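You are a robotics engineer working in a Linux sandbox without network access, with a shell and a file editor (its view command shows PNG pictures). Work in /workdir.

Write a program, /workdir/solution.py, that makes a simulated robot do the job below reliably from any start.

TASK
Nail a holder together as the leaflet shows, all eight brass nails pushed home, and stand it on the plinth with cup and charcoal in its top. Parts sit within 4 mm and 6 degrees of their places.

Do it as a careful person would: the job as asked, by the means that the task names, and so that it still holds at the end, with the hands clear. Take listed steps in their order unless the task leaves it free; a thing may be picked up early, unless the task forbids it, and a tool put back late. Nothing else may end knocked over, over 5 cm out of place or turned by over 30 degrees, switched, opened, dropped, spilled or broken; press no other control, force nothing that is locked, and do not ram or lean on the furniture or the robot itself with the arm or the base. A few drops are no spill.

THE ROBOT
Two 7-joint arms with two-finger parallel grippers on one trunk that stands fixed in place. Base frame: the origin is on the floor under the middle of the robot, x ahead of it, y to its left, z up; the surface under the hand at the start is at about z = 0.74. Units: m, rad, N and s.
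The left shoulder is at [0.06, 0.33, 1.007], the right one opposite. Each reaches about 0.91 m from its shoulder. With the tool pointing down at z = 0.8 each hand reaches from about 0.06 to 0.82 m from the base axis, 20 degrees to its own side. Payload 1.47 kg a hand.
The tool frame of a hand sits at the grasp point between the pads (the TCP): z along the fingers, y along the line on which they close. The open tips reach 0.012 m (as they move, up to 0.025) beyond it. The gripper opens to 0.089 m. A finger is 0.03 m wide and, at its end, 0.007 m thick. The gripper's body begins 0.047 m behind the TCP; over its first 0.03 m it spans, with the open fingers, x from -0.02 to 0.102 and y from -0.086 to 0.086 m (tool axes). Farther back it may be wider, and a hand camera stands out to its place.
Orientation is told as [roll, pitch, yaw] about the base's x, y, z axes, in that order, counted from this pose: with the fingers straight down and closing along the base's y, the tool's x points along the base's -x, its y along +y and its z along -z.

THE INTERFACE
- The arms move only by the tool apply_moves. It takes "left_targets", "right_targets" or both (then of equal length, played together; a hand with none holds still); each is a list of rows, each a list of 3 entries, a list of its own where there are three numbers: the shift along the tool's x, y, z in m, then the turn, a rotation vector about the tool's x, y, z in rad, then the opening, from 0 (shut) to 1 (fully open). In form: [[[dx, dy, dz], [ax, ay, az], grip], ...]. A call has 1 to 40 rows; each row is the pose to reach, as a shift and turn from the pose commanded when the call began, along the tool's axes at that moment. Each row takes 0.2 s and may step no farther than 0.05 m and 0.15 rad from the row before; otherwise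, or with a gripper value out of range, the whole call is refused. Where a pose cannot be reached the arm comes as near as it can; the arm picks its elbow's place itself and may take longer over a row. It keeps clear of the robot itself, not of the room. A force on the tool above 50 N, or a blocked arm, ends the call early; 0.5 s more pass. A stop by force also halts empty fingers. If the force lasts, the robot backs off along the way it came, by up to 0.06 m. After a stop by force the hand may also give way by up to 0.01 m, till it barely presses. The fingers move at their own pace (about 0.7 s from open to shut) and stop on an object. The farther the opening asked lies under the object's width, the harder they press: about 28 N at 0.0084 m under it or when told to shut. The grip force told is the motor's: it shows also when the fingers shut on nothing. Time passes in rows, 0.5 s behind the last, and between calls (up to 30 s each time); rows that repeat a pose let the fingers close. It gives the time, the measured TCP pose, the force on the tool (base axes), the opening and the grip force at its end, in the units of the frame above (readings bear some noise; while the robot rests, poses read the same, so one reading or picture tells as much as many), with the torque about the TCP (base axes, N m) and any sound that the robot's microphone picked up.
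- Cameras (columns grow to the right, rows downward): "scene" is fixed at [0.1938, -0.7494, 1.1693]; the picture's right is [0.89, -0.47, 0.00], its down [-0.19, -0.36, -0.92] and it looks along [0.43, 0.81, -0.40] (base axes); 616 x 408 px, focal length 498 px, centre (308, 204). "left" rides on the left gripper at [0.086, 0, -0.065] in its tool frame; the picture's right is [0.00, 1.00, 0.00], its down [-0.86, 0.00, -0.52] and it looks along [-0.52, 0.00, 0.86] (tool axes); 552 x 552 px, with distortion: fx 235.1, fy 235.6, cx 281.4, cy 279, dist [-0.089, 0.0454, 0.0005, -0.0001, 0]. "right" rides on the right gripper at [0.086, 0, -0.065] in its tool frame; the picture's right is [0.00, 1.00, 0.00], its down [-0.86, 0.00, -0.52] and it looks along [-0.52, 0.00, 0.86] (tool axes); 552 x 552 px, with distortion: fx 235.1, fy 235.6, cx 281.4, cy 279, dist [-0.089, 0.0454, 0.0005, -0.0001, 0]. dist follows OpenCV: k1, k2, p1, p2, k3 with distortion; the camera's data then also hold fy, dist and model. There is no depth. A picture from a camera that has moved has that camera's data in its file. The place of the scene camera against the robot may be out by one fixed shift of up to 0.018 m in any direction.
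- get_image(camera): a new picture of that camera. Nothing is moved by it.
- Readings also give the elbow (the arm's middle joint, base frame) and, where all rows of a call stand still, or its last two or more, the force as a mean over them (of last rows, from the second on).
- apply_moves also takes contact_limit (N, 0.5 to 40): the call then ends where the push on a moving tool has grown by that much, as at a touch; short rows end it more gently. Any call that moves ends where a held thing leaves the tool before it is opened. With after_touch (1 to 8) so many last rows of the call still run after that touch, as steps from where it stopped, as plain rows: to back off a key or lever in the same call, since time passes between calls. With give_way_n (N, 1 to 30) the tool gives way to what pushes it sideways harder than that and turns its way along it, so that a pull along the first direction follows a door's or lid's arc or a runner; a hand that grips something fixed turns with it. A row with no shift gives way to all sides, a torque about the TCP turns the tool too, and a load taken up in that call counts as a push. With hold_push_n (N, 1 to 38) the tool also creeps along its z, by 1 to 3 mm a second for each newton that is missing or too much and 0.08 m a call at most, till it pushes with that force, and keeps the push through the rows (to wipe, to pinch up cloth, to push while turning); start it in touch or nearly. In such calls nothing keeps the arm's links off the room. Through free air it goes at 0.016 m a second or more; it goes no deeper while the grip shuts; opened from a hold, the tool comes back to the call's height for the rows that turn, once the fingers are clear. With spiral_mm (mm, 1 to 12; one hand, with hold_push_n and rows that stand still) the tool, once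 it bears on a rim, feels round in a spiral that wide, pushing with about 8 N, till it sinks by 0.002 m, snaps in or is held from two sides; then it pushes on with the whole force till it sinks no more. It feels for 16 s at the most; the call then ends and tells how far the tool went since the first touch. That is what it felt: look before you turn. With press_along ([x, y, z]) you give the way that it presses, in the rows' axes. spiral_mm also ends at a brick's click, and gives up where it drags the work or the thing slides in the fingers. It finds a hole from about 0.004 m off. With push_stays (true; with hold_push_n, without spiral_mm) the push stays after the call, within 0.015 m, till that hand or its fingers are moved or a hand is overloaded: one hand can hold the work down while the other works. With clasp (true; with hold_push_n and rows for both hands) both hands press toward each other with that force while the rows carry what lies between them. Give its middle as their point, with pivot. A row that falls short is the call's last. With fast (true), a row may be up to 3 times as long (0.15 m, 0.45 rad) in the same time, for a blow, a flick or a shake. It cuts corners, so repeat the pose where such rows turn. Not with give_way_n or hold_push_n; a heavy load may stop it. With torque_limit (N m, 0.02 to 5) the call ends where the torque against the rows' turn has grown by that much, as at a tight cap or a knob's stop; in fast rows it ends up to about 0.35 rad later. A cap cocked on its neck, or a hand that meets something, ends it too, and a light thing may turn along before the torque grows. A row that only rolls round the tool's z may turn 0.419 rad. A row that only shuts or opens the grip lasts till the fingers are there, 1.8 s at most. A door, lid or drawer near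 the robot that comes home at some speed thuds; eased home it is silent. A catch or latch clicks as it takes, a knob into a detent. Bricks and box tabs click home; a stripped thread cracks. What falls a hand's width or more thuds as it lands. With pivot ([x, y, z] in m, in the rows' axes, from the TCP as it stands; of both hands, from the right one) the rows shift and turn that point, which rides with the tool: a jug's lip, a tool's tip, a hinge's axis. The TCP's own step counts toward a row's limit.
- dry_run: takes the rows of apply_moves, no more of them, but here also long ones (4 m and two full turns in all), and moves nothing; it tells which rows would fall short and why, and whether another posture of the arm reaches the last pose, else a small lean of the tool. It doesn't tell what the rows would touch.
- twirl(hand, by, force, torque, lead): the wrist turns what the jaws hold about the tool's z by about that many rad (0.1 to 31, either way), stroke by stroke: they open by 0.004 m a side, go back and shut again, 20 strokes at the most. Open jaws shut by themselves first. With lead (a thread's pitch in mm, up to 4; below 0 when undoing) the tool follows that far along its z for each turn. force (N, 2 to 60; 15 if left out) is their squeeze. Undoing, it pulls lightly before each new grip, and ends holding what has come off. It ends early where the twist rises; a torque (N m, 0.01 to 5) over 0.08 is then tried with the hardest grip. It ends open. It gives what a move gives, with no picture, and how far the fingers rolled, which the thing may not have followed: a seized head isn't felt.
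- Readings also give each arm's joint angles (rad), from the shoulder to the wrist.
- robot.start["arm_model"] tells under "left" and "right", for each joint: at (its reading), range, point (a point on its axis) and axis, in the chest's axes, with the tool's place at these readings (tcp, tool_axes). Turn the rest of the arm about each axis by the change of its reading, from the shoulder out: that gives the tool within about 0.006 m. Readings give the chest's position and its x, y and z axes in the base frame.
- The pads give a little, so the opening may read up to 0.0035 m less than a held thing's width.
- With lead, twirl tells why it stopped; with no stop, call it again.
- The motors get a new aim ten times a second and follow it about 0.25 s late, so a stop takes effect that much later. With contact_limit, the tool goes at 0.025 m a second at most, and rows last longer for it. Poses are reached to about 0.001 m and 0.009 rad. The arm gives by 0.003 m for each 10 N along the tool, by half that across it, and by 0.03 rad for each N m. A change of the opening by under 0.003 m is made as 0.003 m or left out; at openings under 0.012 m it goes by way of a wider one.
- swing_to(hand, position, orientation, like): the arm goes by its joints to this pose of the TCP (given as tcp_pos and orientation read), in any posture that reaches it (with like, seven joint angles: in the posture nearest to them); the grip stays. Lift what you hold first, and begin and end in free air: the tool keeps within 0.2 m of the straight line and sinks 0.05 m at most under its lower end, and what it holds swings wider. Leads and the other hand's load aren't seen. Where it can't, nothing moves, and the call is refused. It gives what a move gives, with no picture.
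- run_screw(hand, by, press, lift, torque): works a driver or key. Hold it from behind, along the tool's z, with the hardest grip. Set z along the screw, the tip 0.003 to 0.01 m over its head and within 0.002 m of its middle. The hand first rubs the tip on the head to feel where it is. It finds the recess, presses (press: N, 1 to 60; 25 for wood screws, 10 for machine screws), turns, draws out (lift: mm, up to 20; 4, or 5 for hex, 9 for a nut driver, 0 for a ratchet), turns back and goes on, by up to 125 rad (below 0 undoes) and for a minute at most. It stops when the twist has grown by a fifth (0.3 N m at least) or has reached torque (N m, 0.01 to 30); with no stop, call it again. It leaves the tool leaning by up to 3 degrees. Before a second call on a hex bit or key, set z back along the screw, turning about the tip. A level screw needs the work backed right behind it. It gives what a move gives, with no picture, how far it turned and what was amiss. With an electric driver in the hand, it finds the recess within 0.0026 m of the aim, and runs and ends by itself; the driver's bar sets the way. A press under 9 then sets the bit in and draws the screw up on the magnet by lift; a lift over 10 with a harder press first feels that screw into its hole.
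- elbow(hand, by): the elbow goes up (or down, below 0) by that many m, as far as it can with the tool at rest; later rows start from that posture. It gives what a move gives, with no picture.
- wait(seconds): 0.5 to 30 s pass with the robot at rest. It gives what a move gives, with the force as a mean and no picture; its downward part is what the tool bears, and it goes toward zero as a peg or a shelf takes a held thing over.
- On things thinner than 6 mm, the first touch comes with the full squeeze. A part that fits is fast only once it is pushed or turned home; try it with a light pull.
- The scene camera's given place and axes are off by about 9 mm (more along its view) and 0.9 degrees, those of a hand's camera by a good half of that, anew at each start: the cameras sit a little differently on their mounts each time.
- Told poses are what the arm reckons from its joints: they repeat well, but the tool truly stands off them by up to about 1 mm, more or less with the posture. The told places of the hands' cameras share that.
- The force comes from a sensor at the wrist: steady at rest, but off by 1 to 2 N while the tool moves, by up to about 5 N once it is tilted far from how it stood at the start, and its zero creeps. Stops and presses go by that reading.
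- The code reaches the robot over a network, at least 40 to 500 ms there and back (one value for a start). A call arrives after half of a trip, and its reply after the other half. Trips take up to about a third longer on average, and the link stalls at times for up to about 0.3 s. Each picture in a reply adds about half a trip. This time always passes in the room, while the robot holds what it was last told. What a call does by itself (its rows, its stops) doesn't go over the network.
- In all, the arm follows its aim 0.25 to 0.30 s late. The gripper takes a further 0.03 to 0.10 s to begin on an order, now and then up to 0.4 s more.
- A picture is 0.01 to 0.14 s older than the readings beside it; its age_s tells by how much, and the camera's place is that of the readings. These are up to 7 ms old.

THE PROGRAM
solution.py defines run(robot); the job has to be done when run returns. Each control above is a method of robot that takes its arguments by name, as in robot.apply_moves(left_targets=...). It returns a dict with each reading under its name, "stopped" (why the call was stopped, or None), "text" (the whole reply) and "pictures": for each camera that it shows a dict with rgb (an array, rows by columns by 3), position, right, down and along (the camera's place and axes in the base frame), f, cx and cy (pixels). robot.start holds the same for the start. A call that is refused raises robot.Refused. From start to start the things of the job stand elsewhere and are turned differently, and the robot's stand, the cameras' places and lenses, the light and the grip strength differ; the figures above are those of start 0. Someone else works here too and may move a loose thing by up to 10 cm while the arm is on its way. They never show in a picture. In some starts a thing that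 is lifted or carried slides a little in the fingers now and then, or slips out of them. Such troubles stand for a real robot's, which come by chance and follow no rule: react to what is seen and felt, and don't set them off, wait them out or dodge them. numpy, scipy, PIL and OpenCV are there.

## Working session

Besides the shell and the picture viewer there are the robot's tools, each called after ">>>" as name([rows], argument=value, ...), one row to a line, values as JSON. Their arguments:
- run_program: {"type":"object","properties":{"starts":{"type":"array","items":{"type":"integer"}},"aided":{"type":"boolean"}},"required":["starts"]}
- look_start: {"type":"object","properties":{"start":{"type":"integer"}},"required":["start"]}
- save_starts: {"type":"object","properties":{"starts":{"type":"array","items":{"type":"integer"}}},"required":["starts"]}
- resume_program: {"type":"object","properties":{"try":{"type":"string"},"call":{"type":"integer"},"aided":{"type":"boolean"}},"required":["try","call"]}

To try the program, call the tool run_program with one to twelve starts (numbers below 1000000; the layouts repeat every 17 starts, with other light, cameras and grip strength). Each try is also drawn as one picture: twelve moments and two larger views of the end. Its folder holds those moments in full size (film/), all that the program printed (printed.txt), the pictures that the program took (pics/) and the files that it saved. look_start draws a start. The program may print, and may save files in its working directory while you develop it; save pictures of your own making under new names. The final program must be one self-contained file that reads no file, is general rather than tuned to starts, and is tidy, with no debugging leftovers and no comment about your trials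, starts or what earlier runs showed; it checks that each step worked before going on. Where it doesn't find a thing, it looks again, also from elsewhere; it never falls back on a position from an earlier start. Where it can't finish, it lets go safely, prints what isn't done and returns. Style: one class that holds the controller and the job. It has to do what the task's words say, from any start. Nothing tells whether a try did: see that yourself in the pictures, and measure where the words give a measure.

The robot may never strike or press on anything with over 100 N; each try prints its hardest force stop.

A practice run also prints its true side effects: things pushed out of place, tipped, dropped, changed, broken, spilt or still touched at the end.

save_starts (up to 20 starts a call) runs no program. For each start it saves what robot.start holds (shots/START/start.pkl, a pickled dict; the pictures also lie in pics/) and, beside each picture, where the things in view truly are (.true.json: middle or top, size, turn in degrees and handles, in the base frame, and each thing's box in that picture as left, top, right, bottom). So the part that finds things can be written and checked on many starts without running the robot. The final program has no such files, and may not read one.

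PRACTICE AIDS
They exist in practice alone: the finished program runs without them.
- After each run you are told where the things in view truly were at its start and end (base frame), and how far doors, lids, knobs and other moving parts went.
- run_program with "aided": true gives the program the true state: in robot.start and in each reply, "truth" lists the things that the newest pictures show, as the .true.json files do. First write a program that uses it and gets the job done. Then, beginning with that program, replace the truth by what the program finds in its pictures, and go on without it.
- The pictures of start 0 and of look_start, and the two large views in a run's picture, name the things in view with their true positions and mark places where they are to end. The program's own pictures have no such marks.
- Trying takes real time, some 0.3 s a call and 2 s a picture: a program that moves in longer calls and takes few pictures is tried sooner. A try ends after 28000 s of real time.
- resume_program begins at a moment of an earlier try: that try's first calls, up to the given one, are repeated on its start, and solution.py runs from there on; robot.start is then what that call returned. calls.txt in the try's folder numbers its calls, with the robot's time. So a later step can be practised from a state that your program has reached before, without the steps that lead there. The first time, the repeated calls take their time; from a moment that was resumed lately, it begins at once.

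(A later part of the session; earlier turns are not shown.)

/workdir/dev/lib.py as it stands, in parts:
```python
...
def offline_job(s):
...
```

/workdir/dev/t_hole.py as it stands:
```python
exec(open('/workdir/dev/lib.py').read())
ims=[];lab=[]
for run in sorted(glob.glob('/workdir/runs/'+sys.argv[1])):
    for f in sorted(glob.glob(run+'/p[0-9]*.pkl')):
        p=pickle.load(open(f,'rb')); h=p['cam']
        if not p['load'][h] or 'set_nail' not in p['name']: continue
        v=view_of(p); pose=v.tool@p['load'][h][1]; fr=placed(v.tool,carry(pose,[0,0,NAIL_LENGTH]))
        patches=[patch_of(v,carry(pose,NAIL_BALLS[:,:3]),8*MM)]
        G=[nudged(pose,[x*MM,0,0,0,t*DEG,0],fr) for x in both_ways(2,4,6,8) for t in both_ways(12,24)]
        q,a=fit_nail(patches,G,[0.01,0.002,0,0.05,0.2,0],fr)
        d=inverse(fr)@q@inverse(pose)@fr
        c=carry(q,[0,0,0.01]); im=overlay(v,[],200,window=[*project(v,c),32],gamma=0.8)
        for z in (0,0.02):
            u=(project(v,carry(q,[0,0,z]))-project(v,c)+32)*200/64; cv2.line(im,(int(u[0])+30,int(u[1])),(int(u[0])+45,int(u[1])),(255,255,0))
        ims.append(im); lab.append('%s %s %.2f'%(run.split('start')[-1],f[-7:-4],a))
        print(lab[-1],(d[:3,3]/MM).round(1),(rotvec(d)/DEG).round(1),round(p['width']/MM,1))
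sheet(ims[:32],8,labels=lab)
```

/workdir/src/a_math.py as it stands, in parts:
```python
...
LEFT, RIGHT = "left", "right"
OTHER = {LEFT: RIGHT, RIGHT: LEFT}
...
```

>>> run_program(starts=[0,4,2,12,5,6,8,16], aided=true)

```text
start 0: the program ran to its end; ended at 680 s after 273 calls; force stops 0; side effects: hj side0 is still touched; picture: runs/017_start0/film.png
truly, at the start (base frame, m): small plinth middle [0.582, -0.112, 0.76], turned -143.0 degrees; drilled side panel middle [0.466, 0.355, 0.78], turned -90.0 degrees; drilled side panel middle [0.418, 0.355, 0.78], turned -90.0 degrees; drilled keyhole panel middle [0.603, 0.369, 0.764], turned 173.0 degrees; drilled keyhole panel middle [0.618, 0.493, 0.764], turned 173.0 degrees; tin cup middle [0.433, -0.009, 0.76], turned 56.0 degrees; charcoal tablet middle [0.487, -0.308, 0.748], turned 15.0 degrees; brass dome nail middle [0.419, -0.341, 0.744], turned 139.0 degrees; brass dome nail middle [0.769, -0.264, 0.744], turned -87.0 degrees; brass dome nail middle [0.659, -0.259, 0.744], turned 104.0 degrees; brass dome nail middle [0.396, 0.097, 0.744], turned -157.0 degrees; brass dome nail middle [0.663, -0.347, 0.744], turned -26.0 degrees; brass dome nail middle [0.427, 0.167, 0.744], turned 12.0 degrees; brass dome nail middle [0.605, -0.25, 0.744], turned -136.0 degrees; nail block middle [0.462, -0.17, 0.746], turned -90.0 degrees; slotted block middle [0.442, 0.355, 0.754], turned -90.0 degrees
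truly, at the end (base frame, m): small plinth middle [0.582, -0.112, 0.76], turned -143.0 degrees; drilled side panel middle [0.583, 0.006, 0.895], turned 176.0 degrees; drilled side panel middle [0.584, 0.083, 0.891], turned -175.0 degrees; drilled keyhole panel middle [0.603, 0.369, 0.764], turned 173.0 degrees; drilled keyhole panel middle [0.584, 0.044, 0.861], turned -180.0 degrees; tin cup middle [0.433, -0.009, 0.76], turned 56.0 degrees; charcoal tablet middle [0.487, -0.308, 0.748], turned 15.0 degrees; brass dome nail middle [0.427, -0.288, 0.744], turned 42.0 degrees; brass dome nail middle [0.769, -0.264, 0.744], turned -87.0 degrees; brass dome nail middle [0.659, -0.259, 0.744], turned 104.0 degrees; brass dome nail middle [0.634, 0.086, 0.858], turned 72.0 degrees; brass dome nail middle [0.663, -0.347, 0.744], turned -26.0 degrees; brass dome nail middle [0.633, 0.003, 0.862], turned -76.0 degrees; brass dome nail middle [0.534, 0.01, 0.868], turned -72.0 degrees; brass dome nail middle [0.534, 0.078, 0.864], turned 102.0 degrees; slotted block middle [0.441, 0.355, 0.754], turned -90.0 degrees
FAILED turn it over into bay B the trough doesn't come to rest where it should
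real 903 cpu 152

start 4: the program ran to its end; ended at 410 s after 238 calls; force stops 0; side effects: hj nail1 is still touched; picture: runs/017_start4/film.png
truly, at the start (base frame, m): small plinth middle [0.305, 0.037, 0.76], turned -8.0 degrees; drilled side panel middle [0.359, 0.286, 0.78], turned -99.0 degrees; drilled side panel middle [0.312, 0.294, 0.78], turned -99.0 degrees; drilled keyhole panel middle [0.498, 0.289, 0.764], turned 179.0 degrees; drilled keyhole panel middle [0.5, 0.414, 0.764], turned 179.0 degrees; tin cup middle [0.602, -0.26, 0.76], turned -100.0 degrees; charcoal tablet middle [0.302, -0.4, 0.748], turned -149.0 degrees; brass dome nail middle [0.527, -0.173, 0.744], turned -132.0 degrees; brass dome nail middle [0.291, -0.293, 0.744], turned -16.0 degrees; brass dome nail middle [0.439, -0.459, 0.744], turned 161.0 degrees; brass dome nail middle [0.533, -0.225, 0.744], turned 133.0 degrees; brass dome nail middle [0.47, -0.223, 0.744], turned 168.0 degrees; brass dome nail middle [0.441, -0.168, 0.744], turned -63.0 degrees; brass dome nail middle [0.441, -0.268, 0.744], turned 112.0 degrees; brass dome nail middle [0.668, -0.354, 0.744], turned 66.0 degrees; leaflet middle [0.699, 0.044, 0.873], turned -89.0 degrees
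truly, at the end (base frame, m): small plinth middle [0.305, 0.037, 0.76], turned -8.0 degrees; drilled side panel middle [0.483, 0.133, 0.802], turned -175.0 degrees; drilled side panel middle [0.483, 0.058, 0.802], turned 175.0 degrees; drilled keyhole panel middle [0.498, 0.289, 0.764], turned 179.0 degrees; drilled keyhole panel middle [0.484, 0.095, 0.834], turned -180.0 degrees; tin cup middle [0.602, -0.26, 0.76], turned -100.0 degrees; charcoal tablet middle [0.302, -0.4, 0.748], turned -149.0 degrees; brass dome nail middle [0.431, 0.015, 1.548], turned -104.0 degrees; brass dome nail middle [0.439, -0.459, 0.744], turned 161.0 degrees; brass dome nail middle [0.433, 0.062, 0.828], turned -78.0 degrees; brass dome nail middle [0.433, 0.128, 0.828], turned 66.0 degrees; brass dome nail middle [0.441, -0.268, 0.744], turned 112.0 degrees; brass dome nail middle [0.668, -0.354, 0.744], turned 66.0 degrees; slotted block middle [0.335, 0.29, 0.754], turned -99.0 degrees; panel rest middle [0.499, 0.349, 0.75], turned -91.0 degrees; leaflet middle [0.699, 0.044, 0.873], turned -89.0 degrees
FAILED push nail 3 home in keyhole panel 1 the right arm finds no free way
real 570 cpu 129

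start 2: the program ran to its end; ended at 266 s after 127 calls; force stops 0; side effects: none; picture: runs/017_start2/film.png
truly, at the start (base frame, m): small plinth middle [0.564, -0.067, 0.76], turned -80.0 degrees; drilled side panel middle [0.412, 0.458, 0.78], turned -72.0 degrees; drilled side panel middle [0.366, 0.443, 0.78], turned -72.0 degrees; drilled keyhole panel middle [0.55, 0.413, 0.764], turned 180.0 degrees; drilled keyhole panel middle [0.55, 0.538, 0.764], turned 180.0 degrees; tin cup middle [0.633, -0.209, 0.76], turned 63.0 degrees; charcoal tablet middle [0.546, -0.2, 0.748], turned -102.0 degrees; brass dome nail middle [0.521, -0.263, 0.744], turned 100.0 degrees; brass dome nail middle [0.423, -0.254, 0.744], turned 9.0 degrees; brass dome nail middle [0.384, 0.086, 0.744], turned 111.0 degrees; brass dome nail middle [0.476, -0.147, 0.744], turned -92.0 degrees; brass dome nail middle [0.555, -0.15, 0.744], turned 74.0 degrees; brass dome nail middle [0.345, 0.03, 0.744], turned 135.0 degrees; nail block middle [0.412, -0.12, 0.746], turned -90.0 degrees; leaflet middle [0.753, 0.157, 0.873], turned -90.0 degrees; slotted block middle [0.389, 0.451, 0.754], turned -72.0 degrees
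truly, at the end (base frame, m): small plinth middle [0.564, -0.067, 0.76], turned -80.0 degrees; drilled side panel middle [0.462, 0.413, 0.76], turned -95.0 degrees; drilled side panel middle [0.366, 0.443, 0.78], turned -72.0 degrees; drilled keyhole panel middle [0.552, 0.413, 0.764], turned 179.0 degrees; drilled keyhole panel middle [0.55, 0.538, 0.764], turned 180.0 degrees; tin cup middle [0.633, -0.209, 0.76], turned 63.0 degrees; charcoal tablet middle [0.546, -0.2, 0.748], turned -102.0 degrees; brass dome nail middle [0.384, 0.086, 0.744], turned 111.0 degrees; brass dome nail middle [0.609, 0.011, 0.744], turned -12.0 degrees; brass dome nail middle [0.476, -0.147, 0.744], turned -92.0 degrees; brass dome nail middle [0.555, -0.15, 0.744], turned 74.0 degrees; brass dome nail middle [0.629, 0.096, 0.744], turned -116.0 degrees; brass dome nail middle [0.345, 0.03, 0.744], turned 135.0 degrees; slotted block middle [0.389, 0.45, 0.754], turned -72.0 degrees; panel rest middle [0.55, 0.473, 0.75], turned -90.0 degrees; nail block middle [0.412, -0.12, 0.746], turned -90.0 degrees
FAILED stand side panel 1 in bay A the side panel 1 isn't to be seen
real 348 cpu 79

start 12: the program ran to its end; ended at 353 s after 134 calls; force stops 0; side effects: hj nail0 is still touched; picture: runs/017_start12/film.png
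truly, at the start (base frame, m): small plinth middle [0.742, -0.065, 0.76], turned 16.0 degrees; drilled side panel middle [0.61, 0.378, 0.78], turned -105.0 degrees; drilled side panel middle [0.564, 0.391, 0.78], turned -105.0 degrees; drilled keyhole panel middle [0.744, 0.429, 0.764], turned -172.0 degrees; drilled keyhole panel middle [0.727, 0.553, 0.764], turned -172.0 degrees; tin cup middle [0.9, -0.221, 0.76], turned 8.0 degrees; charcoal tablet middle [0.757, -0.245, 0.748], turned -87.0 degrees; slotted block middle [0.587, 0.384, 0.754], turned -105.0 degrees; nail block middle [0.612, -0.12, 0.746], turned -90.0 degrees
truly, at the end (base frame, m): small plinth middle [0.742, -0.065, 0.76], turned 16.0 degrees; drilled side panel middle [0.733, 0.283, 0.802], turned -175.0 degrees; drilled side panel middle [0.733, 0.207, 0.802], turned 175.0 degrees; drilled keyhole panel middle [0.744, 0.429, 0.764], turned -172.0 degrees; drilled keyhole panel middle [0.733, 0.245, 0.834], turned -180.0 degrees; tin cup middle [0.9, -0.221, 0.76], turned 8.0 degrees; charcoal tablet middle [0.757, -0.245, 0.748], turned -87.0 degrees; brass dome nail middle [0.677, 0.212, 0.845], turned -76.0 degrees; brass dome nail middle [0.549, -0.018, 0.744], turned 116.0 degrees; brass dome nail middle [0.6, 0.051, 0.744], turned 69.0 degrees; brass dome nail middle [0.644, -0.006, 0.744], turned 154.0 degrees; brass dome nail middle [0.583, 0.135, 0.744], turned 27.0 degrees; brass dome nail middle [0.643, -0.239, 0.744], turned 26.0 degrees; brass dome nail middle [0.56, 0.082, 0.744], turned 174.0 degrees; slotted block middle [0.587, 0.384, 0.754], turned -105.0 degrees; leaflet middle [0.946, 0.14, 0.873], turned -90.0 degrees
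truly, parts that move: light switch turns from -8 (shut) to 8 (open) degrees: 8 at the start, 8 to 8 on the way, 8 at the end
FAILED push nail 1 home in keyhole panel 1 a nail missed its hole
real 478 cpu 134

start 5: the program ran to its end; ended at 196 s after 77 calls; force stops 0; side effects: none; picture: runs/017_start5/film.png
truly, at the start (base frame, m): small plinth middle [0.504, -0.115, 0.76], turned 163.0 degrees; drilled side panel middle [0.352, 0.428, 0.78], turned -81.0 degrees; drilled side panel middle [0.304, 0.421, 0.78], turned -81.0 degrees; drilled keyhole panel middle [0.474, 0.342, 0.764], turned 180.0 degrees; drilled keyhole panel middle [0.475, 0.467, 0.764], turned 180.0 degrees; tin cup middle [0.49, -0.268, 0.76], turned -102.0 degrees; charcoal tablet middle [0.566, -0.285, 0.748], turned 1.0 degrees; brass dome nail middle [0.336, -0.018, 0.744], turned 91.0 degrees; brass dome nail middle [0.281, 0.126, 0.744], turned -56.0 degrees; brass dome nail middle [0.29, -0.113, 0.744], turned 168.0 degrees; brass dome nail middle [0.288, 0.015, 0.744], turned -150.0 degrees; brass dome nail middle [0.337, -0.072, 0.744], turned 64.0 degrees; brass dome nail middle [0.355, -0.322, 0.744], turned 171.0 degrees; brass dome nail middle [0.381, -0.107, 0.744], turned 59.0 degrees; leaflet middle [0.694, 0.096, 0.873], turned -92.0 degrees; nail block middle [0.361, -0.243, 0.746], turned -90.0 degrees
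truly, at the end (base frame, m): small plinth middle [0.504, -0.115, 0.76], turned 163.0 degrees; drilled side panel middle [0.483, 0.232, 0.802], turned -175.0 degrees; drilled side panel middle [0.483, 0.157, 0.802], turned 176.0 degrees; drilled keyhole panel middle [0.474, 0.342, 0.764], turned 180.0 degrees; drilled keyhole panel middle [0.484, 0.195, 0.834], turned -180.0 degrees; tin cup middle [0.49, -0.268, 0.76], turned -102.0 degrees; charcoal tablet middle [0.566, -0.285, 0.748], turned 1.0 degrees; brass dome nail middle [0.336, -0.018, 0.744], turned 91.0 degrees; brass dome nail middle [0.281, 0.126, 0.744], turned -56.0 degrees; brass dome nail middle [0.29, -0.113, 0.744], turned 168.0 degrees; brass dome nail middle [0.288, 0.015, 0.744], turned -150.0 degrees; brass dome nail middle [0.337, -0.072, 0.744], turned 64.0 degrees; brass dome nail middle [0.355, -0.322, 0.744], turned 171.0 degrees; brass dome nail middle [0.381, -0.107, 0.744], turned 59.0 degrees; nail block middle [0.361, -0.243, 0.746], turned -90.0 degrees; panel rest middle [0.475, 0.402, 0.75], turned -90.0 degrees
FAILED push nail 1 home in keyhole panel 1 there is no way to shift the nail 9
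real 365 cpu 104

start 6: the program ran to its end; ended at 108 s after 78 calls; force stops 0; side effects: hj side0 is still touched; picture: runs/017_start6/film.png
truly, at the start (base frame, m): small plinth middle [0.435, -0.163, 0.76], turned -102.0 degrees; drilled side panel middle [0.301, 0.376, 0.78], turned -105.0 degrees; drilled side panel middle [0.255, 0.388, 0.78], turned -105.0 degrees; drilled keyhole panel middle [0.439, 0.306, 0.764], turned -180.0 degrees; drilled keyhole panel middle [0.438, 0.431, 0.764], turned -180.0 degrees; tin cup middle [0.443, -0.294, 0.76], turned -149.0 degrees; charcoal tablet middle [0.274, -0.036, 0.748], turned -171.0 degrees; brass dome nail middle [0.229, -0.036, 0.744], turned 139.0 degrees; brass dome nail middle [0.28, -0.381, 0.744], turned 114.0 degrees; brass dome nail middle [0.619, -0.268, 0.744], turned 135.0 degrees; brass dome nail middle [0.315, -0.332, 0.744], turned 86.0 degrees; brass dome nail middle [0.247, 0.079, 0.744], turned -152.0 degrees; brass dome nail middle [0.264, 0.039, 0.744], turned 52.0 degrees; brass dome nail middle [0.299, -0.119, 0.744], turned 6.0 degrees; brass dome nail middle [0.366, -0.433, 0.744], turned -115.0 degrees; leaflet middle [0.648, 0.046, 0.873], turned -91.0 degrees
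truly, at the end (base frame, m): small plinth middle [0.435, -0.163, 0.76], turned -102.0 degrees; drilled side panel middle [0.3, 0.377, 1.026], turned -105.0 degrees; drilled side panel middle [0.255, 0.388, 0.78], turned -105.0 degrees; drilled keyhole panel middle [0.439, 0.306, 0.764], turned -180.0 degrees; drilled keyhole panel middle [0.438, 0.431, 0.764], turned -180.0 degrees; tin cup middle [0.443, -0.294, 0.76], turned -149.0 degrees; charcoal tablet middle [0.274, -0.036, 0.748], turned -171.0 degrees; brass dome nail middle [0.229, -0.036, 0.744], turned 139.0 degrees; brass dome nail middle [0.619, -0.268, 0.744], turned 135.0 degrees; brass dome nail middle [0.315, -0.332, 0.744], turned 86.0 degrees; brass dome nail middle [0.247, 0.079, 0.744], turned -152.0 degrees; brass dome nail middle [0.264, 0.039, 0.744], turned 52.0 degrees; brass dome nail middle [0.299, -0.119, 0.744], turned 6.0 degrees; brass dome nail middle [0.366, -0.433, 0.744], turned -115.0 degrees; nail block middle [0.312, -0.22, 0.746], turned -90.0 degrees; slotted block middle [0.278, 0.382, 0.754], turned -105.0 degrees
FAILED stand side panel 1 in bay A the left arm finds no free way
real 253 cpu 62

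start 8: the program ran to its end; ended at 288 s after 129 calls; force stops 0; side effects: hj nail5 is still touched; picture: runs/017_start8/film.png
truly, at the start (base frame, m): small plinth middle [0.579, -0.049, 0.76], turned 25.0 degrees; drilled side panel middle [0.454, 0.499, 0.78], turned -98.0 degrees; drilled side panel middle [0.406, 0.506, 0.78], turned -98.0 degrees; drilled keyhole panel middle [0.622, 0.491, 0.764], turned -167.0 degrees; drilled keyhole panel middle [0.595, 0.613, 0.764], turned -167.0 degrees; tin cup middle [0.48, -0.244, 0.76], turned 152.0 degrees; charcoal tablet middle [0.663, -0.2, 0.748], turned 134.0 degrees; brass dome nail middle [0.384, -0.089, 0.744], turned 168.0 degrees; brass dome nail middle [0.408, 0.142, 0.744], turned 91.0 degrees; brass dome nail middle [0.579, -0.165, 0.744], turned -121.0 degrees; brass dome nail middle [0.395, 0.179, 0.744], turned -130.0 degrees; brass dome nail middle [0.396, -0.149, 0.744], turned -124.0 degrees; brass dome nail middle [0.468, 0.156, 0.744], turned 64.0 degrees; nail block middle [0.462, -0.07, 0.746], turned -90.0 degrees; leaflet middle [0.786, 0.197, 0.873], turned -90.0 degrees; slotted block middle [0.43, 0.503, 0.754], turned -98.0 degrees
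truly, at the end (base frame, m): small plinth middle [0.579, -0.049, 0.76], turned 25.0 degrees; drilled side panel middle [0.583, 0.333, 0.802], turned -175.0 degrees; drilled side panel middle [0.583, 0.257, 0.802], turned 175.0 degrees; drilled keyhole panel middle [0.622, 0.491, 0.764], turned -167.0 degrees; drilled keyhole panel middle [0.584, 0.295, 0.834], turned 180.0 degrees; tin cup middle [0.454, -0.2, 0.76], turned 152.0 degrees; charcoal tablet middle [0.663, -0.2, 0.748], turned 134.0 degrees; brass dome nail middle [0.384, -0.089, 0.744], turned 168.0 degrees; brass dome nail middle [0.408, 0.142, 0.744], turned 91.0 degrees; brass dome nail middle [0.579, -0.165, 0.744], turned -121.0 degrees; brass dome nail middle [0.643, 0.06, 0.744], turned 38.0 degrees; brass dome nail middle [0.395, 0.179, 0.744], turned -130.0 degrees; brass dome nail middle [0.533, 0.262, 0.845], turned -59.0 degrees; leaflet middle [0.786, 0.197, 0.873], turned -90.0 degrees; slotted block middle [0.429, 0.503, 0.754], turned -99.0 degrees; nail block middle [0.462, -0.07, 0.746], turned -90.0 degrees
FAILED push nail 1 home in keyhole panel 1 a nail missed its hole
real 417 cpu 87

start 16: the program ran to its end; ended at 425 s after 183 calls; force stops 0; side effects: hj nail6 is still touched; picture: runs/017_start16/film.png
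truly, at the start (base frame, m): small plinth middle [0.571, -0.371, 0.76], turned 79.0 degrees; drilled side panel middle [0.51, 0.314, 0.78], turned -79.0 degrees; drilled side panel middle [0.463, 0.305, 0.78], turned -79.0 degrees; drilled keyhole panel middle [0.709, 0.321, 0.764], turned -180.0 degrees; drilled keyhole panel middle [0.708, 0.446, 0.764], turned -180.0 degrees; tin cup middle [0.757, -0.342, 0.76], turned -25.0 degrees; charcoal tablet middle [0.465, -0.074, 0.748], turned -33.0 degrees; brass dome nail middle [0.48, 0.189, 0.744], turned -100.0 degrees; brass dome nail middle [0.6, -0.28, 0.744], turned 175.0 degrees; brass dome nail middle [0.474, 0.013, 0.744], turned 59.0 degrees; brass dome nail middle [0.426, -0.125, 0.744], turned 163.0 degrees; brass dome nail middle [0.433, -0.274, 0.744], turned -73.0 degrees; nail block middle [0.512, -0.22, 0.746], turned -90.0 degrees; slotted block middle [0.487, 0.31, 0.754], turned -79.0 degrees; leaflet middle [0.837, 0.045, 0.873], turned -91.0 degrees
truly, at the end (base frame, m): small plinth middle [0.571, -0.371, 0.76], turned 79.0 degrees; drilled side panel middle [0.633, 0.183, 0.802], turned -175.0 degrees; drilled side panel middle [0.633, 0.107, 0.802], turned 176.0 degrees; drilled keyhole panel middle [0.709, 0.321, 0.764], turned -180.0 degrees; drilled keyhole panel middle [0.634, 0.144, 0.834], turned -180.0 degrees; charcoal tablet middle [0.465, -0.074, 0.748], turned -33.0 degrees; brass dome nail middle [0.48, 0.189, 0.744], turned -100.0 degrees; brass dome nail middle [0.645, -0.155, 0.744], turned -40.0 degrees; brass dome nail middle [0.6, -0.28, 0.744], turned 175.0 degrees; brass dome nail middle [0.474, 0.013, 0.744], turned 59.0 degrees; brass dome nail middle [0.583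, 0.111, 0.828], turned -83.0 degrees; brass dome nail middle [0.426, -0.125, 0.744], turned 163.0 degrees; brass dome nail middle [0.581, 0.178, 0.845], turned -66.0 degrees; brass dome nail middle [0.433, -0.274, 0.744], turned -73.0 degrees; slotted block middle [0.487, 0.31, 0.754], turned -78.0 degrees; nail block middle [0.512, -0.22, 0.746], turned -90.0 degrees
FAILED push nail 2 home in keyhole panel 1 a nail missed its hole
real 558 cpu 126
```

```bash
cd /workdir && for s in 0 4 2 12 5 6 8 16; do echo "== $s  refused: $(grep -c refused runs/017_start$s/log.txt)"; grep -E "TROUBLE" runs/017_start$s/log.txt | cut -c1-100; done; dev/L 017_start8 84 104 175 | grep -v "pic"
```

```text
== 0  refused: 0
#142 342s TROUBLE the nail 1 isn't where it was
#249 605s TROUBLE the trough doesn't come to rest where it should
#257 630s TROUBLE the trough doesn't come to rest where it should
#265 656s TROUBLE the trough doesn't come to rest where it should
#273 680s TROUBLE the trough doesn't come to rest where it should
== 4  refused: 71
#160 370s TROUBLE the right arm finds no free way
#162 382s TROUBLE the right arm finds no free way
#165 398s TROUBLE the right arm finds no free way
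#167 409s TROUBLE the right arm finds no free way
== 2  refused: 0
#33 92s TROUBLE the side panel 1 slipped out of the left hand
#65 145s TROUBLE the side panel 1 isn't to be seen
#96 210s TROUBLE the side panel 1 isn't to be seen
#127 265s TROUBLE the side panel 1 isn't to be seen
== 12  refused: 0
#76 165s TROUBLE there is no way to shift the nail 4
#77 176s TROUBLE there is no way to shift the nail 4
#126 335s TROUBLE a nail missed its hole
#134 353s TROUBLE a nail missed its hole
== 5  refused: 0
#75 181s TROUBLE there is no way to shift the nail 9
#77 196s TROUBLE there is no way to shift the nail 9
#77 196s TROUBLE there is no way to shift the nail 9
#77 196s TROUBLE there is no way to shift the nail 9
== 6  refused: 40
#34 87s TROUBLE the left arm finds no free way
#36 95s TROUBLE the left arm finds no free way
#37 100s TROUBLE the left arm finds no free way
#38 107s TROUBLE the left arm finds no free way
== 8  refused: 0
#107 238s TROUBLE a nail missed its hole
#115 257s TROUBLE a nail missed its hole
#122 272s TROUBLE a nail missed its hole
#129 288s TROUBLE a nail missed its hole
== 16  refused: 0
#98 209s TROUBLE a nail hole isn't to be seen
#155 355s TROUBLE a nail missed its hole
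#165 381s TROUBLE a nail missed its hole
#174 404s TROUBLE a nail missed its hole
#183 425s TROUBLE a nail missed its hole
#84 189s swing r <[523.7 -110.2 837.4] [20.8 43.2 -75.4]> e [0.5 0.4 -0.2] F [0.1 -0.1 -0.3] w 1.9 22.6 q [-0 0.3 0.3 2.3 1.4 0.7 -2.6]
#85 193s swing l <[521.4 360.6 947.5] [0.1 2.9 -171]> e [-0.4 -0 0.4] F [-0.1 -0.1 0.1] w 15.5 0 q [-0 -0 -0.1 2.2 -0 1 0.1]
#86 195s swing l <[737.2 303.8 1247.2] [41.2 39.8 -134.2]> e [0.1 0.7 -1.6] F [0.2 -0.5 0.3] w 15.5 0.2 q [-0.4 0.1 0.5 1.6 0.1 0.5 0.5]
#87 198s swing l <[373.1 31.5 918.8] [29 -0.9 173.2]> e [0.5 0.2 -0.7] F [0.3 -0.4 -0.4] w 15.5 0 q [-1.2 0.8 1.8 2.5 -0.5 0.7 0.9]
#88 200s swing l <[425.9 -14 877.9] [44.9 14.8 -179.9]> e [0.4 -0.1 -0.4] F [0.3 -0.5 -0.2] w 15.5 0.1 q [-0.8 0.7 1.3 2.6 -0.7 -0.1 0.9]
#89 201s move l <[435.8 -24.1 874] [44.9 14.8 -179.9]> e [-0.3 -0.2 -0.6] F [0.2 -0.6 -0.4] w 15.5 0.1
#91 203s move l <[514.4 -45.5 873] [44.9 14.8 -179.9]> e [0.4 -0.5 -0.5] F [0.3 -0.2 -0.3] w 15.5 0.1
#92 203s refit nail 1 0.8434 <[522.7 -78.1 840.6] [159.2 43.1 75.5]> by [2.4076 0.5656 0.8071] [-0 0 0] True
#93 204s move l <[514.1 -43.8 874.5] [44.9 14.8 -179.8]> e [0.6 -0.7 0] F [0 -0.5 -0.3] w 15.5 0
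#94 207s move l <[519 -63.7 854.8] [44.9 14.8 -179.8]> e [0.1 -0.1 0.1] F [0.2 -0.2 -0.3] w 15.5 0
#95 208s move l <[519 -63.6 854.9] [44.9 14.8 -179.8]> e [0.1 -0 0.2] F [0 -0.2 -0.3] w 8.7 26.6
#96 210s move r <[523 -110.7 837.3] [20.7 43.1 -75.4]> e [-0.2 -0.1 -0.3] F [-0.2 0.1 0.1] w 8.1 0.1
#97 212s move r <[510.1 -160.9 885.3] [20.7 43.1 -75.5]> e [-0.3 -0.8 -0.1] F [0.3 0 0.1] w 8.1 0.2
#98 218s swing l <[611.7 -69 878.6] [47.6 22.5 -175.7]> e [-0.5 0.4 -0.9] F [0 -0.3 -0.1] w 8.7 26.7 q [-0.3 0.9 1 1.9 -0.5 -0 0.5]
#99 221s swing l <[512.8 274 1274.5] [-14.7 32.1 168]> e [0.3 -0.1 -0.3] F [-0.2 -0.6 0.1] w 8.7 26.7 q [-0.1 -0.4 0.3 1.8 -0.1 1.2 0]
#100 223s swing l <[517 276.5 985.4] [-3.8 -4.7 178]> e [-0.1 0.6 0.9] F [0.2 -0.5 -0.1] w 8.7 26.8 q [-0.1 0 0.2 1.9 -0.1 1.3 0.1]
#101 225s swing l <[530.5 267.9 905.9] [-0.2 3.1 179.7]> e [-0 -0.5 0] F [0.1 -0.3 -0.2] w 8.7 27 q [-0.1 0.1 0.2 2.2 -0 0.9 0.2]
#102 226s move l <[530.3 268.6 885.7] [-0.2 3.1 179.8]> e [-0.2 0.2 -0.2] F [0 -0.5 -0.2] w 8.7 26.9
#103 232s move l <[531.1 268.6 875.6] [-0.2 3.1 179.8]> e [-0.4 0.2 7.7] F [0.2 -0.1 0.1] w 8.7 26.9 stopped in row 23 (left hand): CONTACT
#104 233s move l <[530.9 268.9 879.8] [-0.2 3.1 179.8]> e [0 0.5 0.2] F [0.1 0 -0.2] w 8.7 26.9
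```

```bash
cd /workdir && dev/L 017_start8 105 116 175 | grep -v swing; grep -h "pic.*set_nail" runs/017_start{8,16,12}/log.txt | awk '{print $1,$5}' | xargs; grep -h -E " hole |in hand" runs/017_start{16,12}/log.txt | cut -c1-80
```

```text
#105 233s pic 25 l set_nail<nail
#105 233s refit keyhole panel 1 0.8603 <[583.4 295 834] [0.2 -3.3 -0.1]> by [-0.0755 -0.0114 -0.4451] [0.047 -0.0173 0.0638] 3
#105 233s hole [-0.799 -0.0976 -0.0458] 0.1994
#105 233s refit nail 1 0.6901 <[530.6 268.8 857.7] [156.9 -0.2 89.8]> by [-1.3618 0.1749 1.2121] [-0.0178 20.0204 -0.0031] True
#105 233s in hand <[-1.5 0.2 22.1] [-20 -0 -90]> nominal <[0 0 20.6] [0 0 -90]>
#106 235s move l <[538.8 261.3 878.4] [-0.1 -16.7 179.7]> e [-0.1 -0.1 0] F [0.2 -0.2 0] w 8.7 27.2
#107 238s move l <[539.3 261 873.4] [-0.1 -16.7 179.7]> e [-0.1 -0.4 3] F [0.1 -0.2 0.2] w 8.7 27.4 stopped in row 11 (left hand): CONTACT
#107 238s TROUBLE a nail missed its hole
#108 240s move l <[539.4 261.6 903.5] [-0.1 -16.7 179.7]> e [0.2 0.2 0.1] F [0.2 -0.2 -0.7] w 8.7 27
#109 242s fetch nail 1 left 0 left 1.5646 <[531.6 261.3 862.3] [-0.2 3.3 179.9]>
#110 246s move l <[539.4 268 885.3] [-0.1 -16.6 179.7]> e [0.1 -0.4 -0.1] F [0.2 0 0.2] w 8.7 27
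#111 252s move l <[540.3 268.3 873.3] [-0.1 -16.7 179.7]> e [-0 -0.2 5.8] F [0.6 -0.3 0.1] w 8.7 26.5 stopped in row 25 (left hand): CONTACT
#112 252s move l <[541.3 268.3 877.2] [-0.1 -16.7 179.7]> e [0.1 -0.1 0.1] F [0.3 -0.4 0.1] w 8.7 27
#113 252s pic 26 l set_nail<nail
#113 252s refit keyhole panel 1 0.8538 <[583.2 294.7 833.9] [0 -3.3 -0.1]> by [-0.1761 -0.2779 -0.1239] [-0.1703 -0.0349 -0.0253] 3
#113 252s hole [-0.4993 -0.099 -0.029] 0.1593
#113 252s refit nail 1 0.6323 <[536.8 268.1 858.6] [-154.6 -0 89.7]> by [3.3002 0.0218 -0.9827] [-0.0094 -28.6566 0.0024] True
#113 252s in hand <[1 0.2 19.1] [8.6 -0 -90]> nominal <[0 0 20.6] [0 0 -90]>
#114 255s move l <[526.6 261.1 876.6] [-0.2 11.8 179.9]> e [0.4 -0 0.5] F [0.2 -0.2 -0.1] w 8.7 26.7
#115 257s move l <[526.3 260.9 874.5] [-0.2 11.7 179.9]> e [-0.4 -0.3 6.4] F [0.1 -0.5 -0.2] w 8.7 26.6 stopped in row 6 (left hand): CONTACT
#115 257s TROUBLE a nail missed its hole
#116 259s move l <[526.5 261.1 905.1] [-0.2 11.7 179.9]> e [0.2 -0 0.6] F [0.1 -0.3 -0.3] w 8.7 26.2
#116 259s fetch nail 1 left 0 left 1.5983 <[531.4 261.2 862.2] [-0 3.3 179.9]>
#105 25 #113 26 #120 27 #127 28 #98 25 #106 26 #153 31 #163 32 #172 33 #181 34 #124 27 #132 28
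#98 209s hole [-0.0008 0.5 0.0014] 0.0308
#98 209s TROUBLE a nail hole isn't to be seen
#106 229s hole [0.0961 0.7005 0.0081] 0.0584
#106 229s in hand <[0.1 -0.1 20.3] [0 0 -90]> nominal <[0 0 20.6] [0 0 -90]>
#153 350s hole [0.1008 -0.1995 0.0062] 0.051
#153 350s in hand <[0.9 -0.1 20.9] [11.4 0 90]> nominal <[0 0 20.6] [0 0 90]>
#163 376s hole [-0.5998 0.1965 -0.04] 0.3237
#163 376s in hand <[0.4 -0.3 20.9] [22.9 0.1 90]> nominal <[0 0 20.6] [0 0 90]>
#172 400s hole [-1.4972 0.0923 -0.0992] 0.2016
#172 400s in hand <[3.4 -0.6 16.9] [2.8 0.2 90]> nominal <[0 0 20.6] [0 0 90]>
#181 421s hole [-0.7989 0.1974 -0.0525] 0.2587
#181 421s in hand <[1.2 0.2 20.1] [-8.6 0.2 89.9]> nominal <[0 0 20.6] [0 0 90]>
#124 330s hole [-0.6988 0.0003 -0.0418] 0.2304
#124 330s in hand <[-2.2 0.1 22.4] [-20 -0.1 -90]> nominal <[0 0 20.6] [0 0 -90]
#132 349s hole [-0.0998 0.0001 -0.0062] 0.1655
#132 349s in hand <[3 0.4 19.3] [-8.5 -0.1 -90]> nominal <[0 0 20.6] [0 0 -90]>
```

```bash
cd /workdir && python3 dev/t_hole.py '017_*' | cut -c1-60
```

```text
0 025 0.83 [-1.2 -0.  -0. ] [ 0.8 -2.8 -0. ] 8.8
0 029 0.79 [-0.   0.3  0.1] [-0.3 -1.6 -0. ] 8.8
0 034 0.89 [-0.2  0.2  0. ] [ 0.3 -3.1  0. ] 8.8
0 038 0.90 [-2.5  0.3  0.5] [-0.1 -5.2  0. ] 8.8
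12 027 0.79 [1.  0.2 2.1] [-0.6  8.6 -0.1] 8.7
12 028 0.75 [-7.7 -0.2 -0.8] [ -0.4 -32.1   0.1] 8.7
16 025 0.83 [-0.8 -0.  -0. ] [ 0.6 -3.4  0. ] 8.8
16 026 0.82 [-1.2  0.  -0. ] [ 0.4 -4.5  0. ] 8.8
16 031 0.78 [0.6 0.3 0.7] [-0.5  1.3 -0.1] 8.8
16 032 0.69 [0.2 0.3 0.4] [-0.7  1.9 -0.1] 8.8
16 033 0.83 [-5.2  0.2  0.8] [ -0.5 -16.2   0.1] 8.8
16 034 0.82 [-2.2  0.3  0.3] [ 0.6 -7.4 -0.1] 8.8
4 025 0.88 [-1.6  0.1  0. ] [-0.  -3.7 -0. ] 8.8
4 029 0.78 [-1.9  0.1 -0. ] [-0.8 -3.5 -0. ] 8.8
8 025 0.76 [-1.2  0.1  0.9] [-0.2 -1.2 -0. ] 8.7
8 026 0.66 [-10.   -0.1  -1.5] [ -0.3 -34.8   0.1] 8.7
8 027 0.82 [ 1.4 -0.1  2.2] [-0.5  7.9 -0.1] 8.7
8 028 0.82 [-0.1  0.1  0. ] [0.2 0.4 0. ] 8.7
```

View /workdir/tmp/m.png

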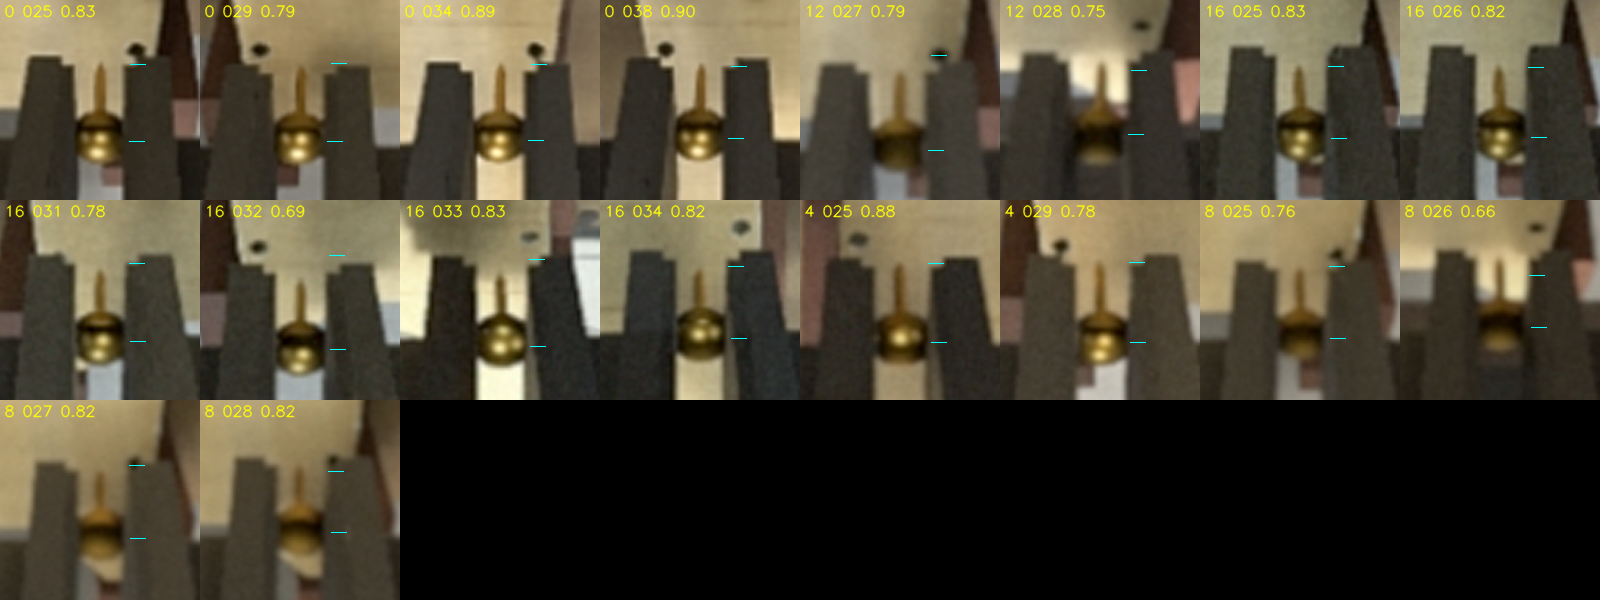

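```bash
cd /workdir && dev/L 017_start0 228 249 175 | grep -v "swing"; grep -h "pic.*place" runs/017_start0/log.txt | tail -4; dev/L 017_start6 28 34 200 | head -14
```

```text
#228 554s move r <[429.7 -160 945.8] [20.6 43.2 -75.6]> e [-0.4 -0.1 -0.2] F [0.4 0.2 -0.1] w 23.9 0.1
#230 559s move l <[557.4 193.8 929.8] [0 -0.2 179.4]> e [0.1 -0.3 -0] F [-0.1 0.2 -2] w 80.5 27.6
#234 566s pic 41 r hand_over<fetch
#235 569s move r <[442.8 -164.8 899.8] [-90.1 -5 -179.9]> e [0.3 0.1 0.3] F [-0.1 0.2 0.1] w 23.9 0
#236 569s pic 42 r hand_over<fetch
#236 569s refit trough 0.5591 <[443.2 -68 937.5] [-92.1 0.5 -0.1]> by [0.4467 -0.0776 -3.4749] [-2.1361 -0.0374 -0.2112] 18
#237 573s move r <[442.6 -162.9 903.4] [-88 -5.3 179.7]> e [-0.2 -0.1 0.4] F [0.6 0 -0.1] w 23.9 0
#238 578s move r <[442.8 -97.3 900.9] [-88 -5.3 179.8]> e [-0 0.2 0.2] F [0.2 0.3 0.2] w 23.9 0.1
#239 579s move r <[443 -97.4 900.9] [-88.2 -5.2 179.8]> e [0.2 0.1 0.2] F [0 0 0.3] w 7.6 27.7
#240 580s move l <[416.9 -48.4 937.7] [90 -0.1 179.9]> e [0.3 0.3 -0.2] F [0.2 0.1 -0.3] w 88.7 0.1
#241 582s move l <[417 21.9 937.8] [90 -0.1 -180]> e [0.3 0.6 -0.1] F [0.2 0.1 -0.1] w 88.7 0
#245 594s move r <[582.4 5.5 924.7] [0 -0.1 175.1]> e [0.1 -0.5 -0.4] F [0.2 0 -0.9] w 7.6 28.6
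#246 594s pic 43 r place<persist
#246 594s refit trough 0.7458 <[582.8 43.5 896.4] [179.9 1 -0.4]> by [0.5221 -0.1423 0.2273] [-0.1968 -0.8249 0.2257] 8
#246 594s base 0.6862 <[0.2 1 0.2] [0 0 0.3]>
#247 596s move r <[581.7 7.1 920.6] [-0.1 0.5 175.6]> e [-0.5 0.3 0.2] F [0.1 0.2 -1.2] w 7.6 27.3
#248 603s move r <[583.5 7.4 828.4] [-0.4 0.7 175.6]> e [1.3 0.6 5.5] F [-1.4 -0.5 6.4] w 7.6 27.6
#249 605s move r <[581.8 6.5 920.4] [-0.2 0.7 175.6]> e [-0.4 -0.3 0] F [0.5 -0.1 -1.1] w 7.6 27.7
#249 605s TROUBLE the trough doesn't come to rest where it should
#246 594s   . pic 43 r place<persist
#254 620s   . pic 44 r place<persist
#262 645s   . pic 45 r place<persist
#270 669s   . pic 46 r place<persist
#28 72s pic 13 l take<fetch
#28 72s refit side panel 1 0.8514 <[300.3 375.6 780.2] [-0 -3.5 75.1]> by [-0.4842 -0.2648 0.1191] [-0.0014 0.0019 -0.4323] 9
#29 74s move l <[299.8 373.3 854.4] [0 3.6 -104.9]> e [0 -0.2 0.1] F [-0.2 0 -0.4] w 23.6 0
#30 77s move l <[299.8 373.9 814.6] [0 3.6 -104.9]> e [0 0.4 0.3] F [-0.3 -0.1 -0.3] w 23.6 0
#31 78s move l <[299.8 374 814.6] [0 3.6 -104.9]> e [0 0.5 0.3] F [-0.7 -0.1 -0.3] w 7.6 28.1
#32 80s move l <[300 373.8 854.3] [0 3.6 -104.9]> e [0.2 0.3 0] F [-0.4 -0.1 -0.5] w 7.6 28
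#33 82s move l <[299.7 373.7 859.4] [0 3.6 -104.9]> e [-0.1 0.2 0.1] F [-0.4 0 -0.5] w 7.6 28.1
#33 82s refused  <[572 247 1104.1] [54.4 22.4 -131.2]> [28.5847 58.2429]
#33 82s refused  <[532.5 253.4 1114.1] [54.4 22.4 -131.2]> [28.5847 81]
#33 82s refused  <[532.5 253.4 1174.1] [54.4 22.4 -131.2]> [28.5847 81]
#33 82s refused  <[453.6 266.3 1174.1] [54.4 22.4 -131.2]> [28.5847 81]
#33 82s refused  <[473.3 263.1 1254.1] [54.4 22.4 -131.2]> [28.5847 81]
#33 82s refused  <[433.5 182.9 991.5] [0 -0 -175.3]> [28.5847 76.2737]
#34 87s swing l <[299.6 373.9 910.2] [0 3.6 -104.9]> e [0.2 0 0.6] F [-0.4 -0.2 -0.9] w 7.6 27.7 q [1.2 -0.5 -1 2.5 2.5 -1.1 -1.2]
```

```bash
cd /workdir && grep -h refused runs/017_start*/log.txt | sed 's/^#[0-9]* [0-9]*s refused //; s/<.*//' | sort | uniq -c; python3 - <<'EOF'
exec(open('/workdir/dev/lib.py').read())
j=offline_job(0)
for h in OTHER: print(j.arm[h].range.T.round(2))
a=j.arm[LEFT]; print(a.at); print(np.c_[a.point,a.axis].round(3)); print(a.tool.round(3))
EOF
dev/L 017_start6 22 28 170 | grep swing;  dev/L 017_start6 34 40 170 | grep -v refused; dev/L 017_start4 140 160 170 | grep -E "swing|refused|fetch" | cut -c1-170 | head -30
```

```text
    111 it found no way there; nothing moved 
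[[-3.05 -2.02 -3.05 -0.05 -3.05 -1.66 -3.05]
 [ 3.05  2.06  3.05  3.16  3.05  3.11  3.05]]
[[-3.05 -2.02 -3.05 -0.05 -3.05 -1.66 -3.05]
 [ 3.05  2.06  3.05  3.16  3.05  3.11  3.05]]
[ 0.85312 -0.18396 -0.34802  1.99125 -0.06423  1.32313 -2.61782]
[[ 0.06   0.33   1.007  0.     0.    -1.   ]
 [ 0.06   0.33   1.007  0.753  0.658  0.   ]
 [ 0.025  0.37   1.295  0.12  -0.138 -0.983]
 [ 0.07   0.345  1.304  0.488  0.871 -0.062]
 [ 0.376  0.173  1.295 -0.838  0.487  0.244]
 [ 0.376  0.173  1.295  0.502  0.865  0.   ]
 [ 0.442  0.135  1.198 -0.001  0.     1.   ]]
[[-1.     0.003  0.001  0.442]
 [ 0.003  1.    -0.001  0.135]
 [-0.001 -0.    -1.     1.049]
 [ 0.     0.     0.     1.   ]]
#22 34s swing r <[308.6 -12.3 934.6] [0.2 0.1 179.9]> e [0.8 -0.3 0.1] F [0 0.2 0] w 88.8 0 q [0.9 -0.2 0 2.3 0 1 0.9]
#24 37s swing r <[326.8 -65.5 934.7] [0.1 0.1 -70.1]> e [-0 -0.2 0.2] F [-0.1 -0.1 -0.1] w 88.8 0 q [0.8 -0.3 -0 2.4 -0 1 -1.1]
#26 69s swing l <[556.9 362.9 1090.1] [53.6 29.1 -130.9]> e [-0.4 0.1 -0.6] F [-0.3 0.1 -0.7] w 88.8 0 q [0.4 -0.5 -0.4 2.5 1 0.3 -0.4]
#27 72s swing l <[300.3 373.6 853.9] [0 3.7 -104.4]> e [0 -0.2 -0.3] F [-0.1 0 -0.2] w 88.8 0 q [1.4 -0.4 -1.2 2.6 2.5 -0.9 -1.2]
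#34 87s swing l <[299.6 373.9 910.2] [0 3.6 -104.9]> e [0.2 0 0.6] F [-0.4 -0.2 -0.9] w 7.6 27.7 q [1.2 -0.5 -1 2.5 2.5 -1.1 -1.2]
#34 87s TROUBLE the left arm finds no free way
#35 90s swing r <[420.4 -300.7 960.1] [0.1 0.1 -134.9]> e [0.4 -0.7 0.1] F [0.2 0 -0.6] w 88.8 0 q [0.1 -0.4 -0 2.4 -0 1.1 -0.7]
#35 90s fetch side panel 1 left 0 left 0.1779 <[433 182.8 836.2] [0 -0 -175.3]>
#36 95s swing l <[299.5 373.7 960] [0.1 3.6 -104.9]> e [0.1 -0.2 0.2] F [-0.4 -0.5 -0.8] w 7.6 28 q [1.2 -0.6 -0.9 2.4 2.6 -1.2 -1.2]
#36 95s TROUBLE the left arm finds no free way
#36 95s fetch side panel 1 left 0 left 0.1779 <[433 182.8 836.2] [0 -0 -175.3]>
#37 100s swing l <[299.1 374.1 1010.1] [0 3.6 -104.9]> e [-0.2 -0.3 0] F [-0.3 -0.2 -0.4] w 7.6 27.9 q [1.1 -0.6 -0.8 2.3 2.7 -1.3 -1.3]
#37 100s TROUBLE the left arm finds no free way
#37 100s fetch side panel 1 left 0 left 0.1779 <[433 182.8 836.2] [0 -0 -175.3]>
#38 107s swing l <[299.4 374.9 1061] [0 3.6 -104.9]> e [-0.1 0.3 0.6] F [-0.8 -0.1 -0.8] w 7.6 27.3 q [1.1 -0.5 -0.8 2.1 2.7 -1.5 -1.4]
#38 107s TROUBLE the left arm finds no free way
#150 340s fetch nail 3 right 10.6003 left 1.5355 <[531.7 53.2 868.2] [0.2 3.4 -179.8]>
#152 350s swing r <[303 -301 807.1] [10 -0 -16.3]> e [-0.3 0.1 0] F [0 0.2 -0.3] w 88.4 0.2 q [1.6 -0.6 -1.4 2.6 2.4 -0.7 1.2]
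#153 350s pic 30 r take<fetch
#159 366s swing l <[420.2 300.1 959.8] [-0.1 -0 -179.9]> e [0.2 0.1 -0.2] F [0.3 0 0.1] w 16 0 q [0.1 -0.4 0 2.4 -0 1.1 0.1]
#159 366s refused  <[342.9 -11.9 959.5] [-20.8 43.1 -104.5]> [28.8044 81]
#159 366s refused  <[496.4 -161.1 1012.5] [-53.8 -17.8 124.1]> [28.8044 81]
#160 370s swing r <[458.7 -175.6 1022.8] [-53.7 -17.9 124.1]> e [-0.4 -0 0.3] F [0.6 -0.1 0.2] w 2 24.2 q [1.6 -1 -0.9 2.5 2 -0.5 -0.7]
#160 370s refused  <[342.9 -11.9 959.5] [-20.8 43.1 -104.5]> [81 81]
#160 370s refused  <[342.9 -11.9 959.5] [-20.8 43.1 -104.5]> [81 81]
#160 370s refused  <[474.6 -72.3 1170.6] [-65.9 42.7 164.9]> [81 81]
#160 370s refused  <[440.6 -93.5 1180.6] [-65.9 42.7 164.9]> [81 81]
#160 370s refused  <[440.6 -93.5 1240.6] [-65.9 42.7 164.9]> [81 81]
#160 370s refused  <[372.7 -135.7 1240.6] [-65.9 42.7 164.9]> [81 81]
#160 370s refused  <[389.6 -125.1 1320.6] [-65.9 42.7 164.9]> [81 81]
#160 370s refused  <[287.7 -188.5 1340.6] [-65.9 42.7 164.9]> [81 81]
#160 370s refused  <[420 -300 960] [-0 0 -90]> [81 81]
#160 370s refused  <[513.7 -160.8 1232.2] [-43.6 63.8 -177.7]> [81 81]
#160 370s refused  <[476.2 -174.8 1242.2] [-43.6 63.8 -177.7]> [81 81]
#160 370s refused  <[476.2 -174.8 1302.2] [-43.6 63.8 -177.7]> [81 81]
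#160 370s refused  <[401.3 -202.7 1302.2] [-43.6 63.8 -177.7]> [81 81]
#160 370s refused  <[420 -195.7 1382.2] [-43.6 63.8 -177.7]> [81 81]
#160 370s refused  <[307.6 -237.7 1402.2] [-43.6 63.8 -177.7]> [81 81]
```

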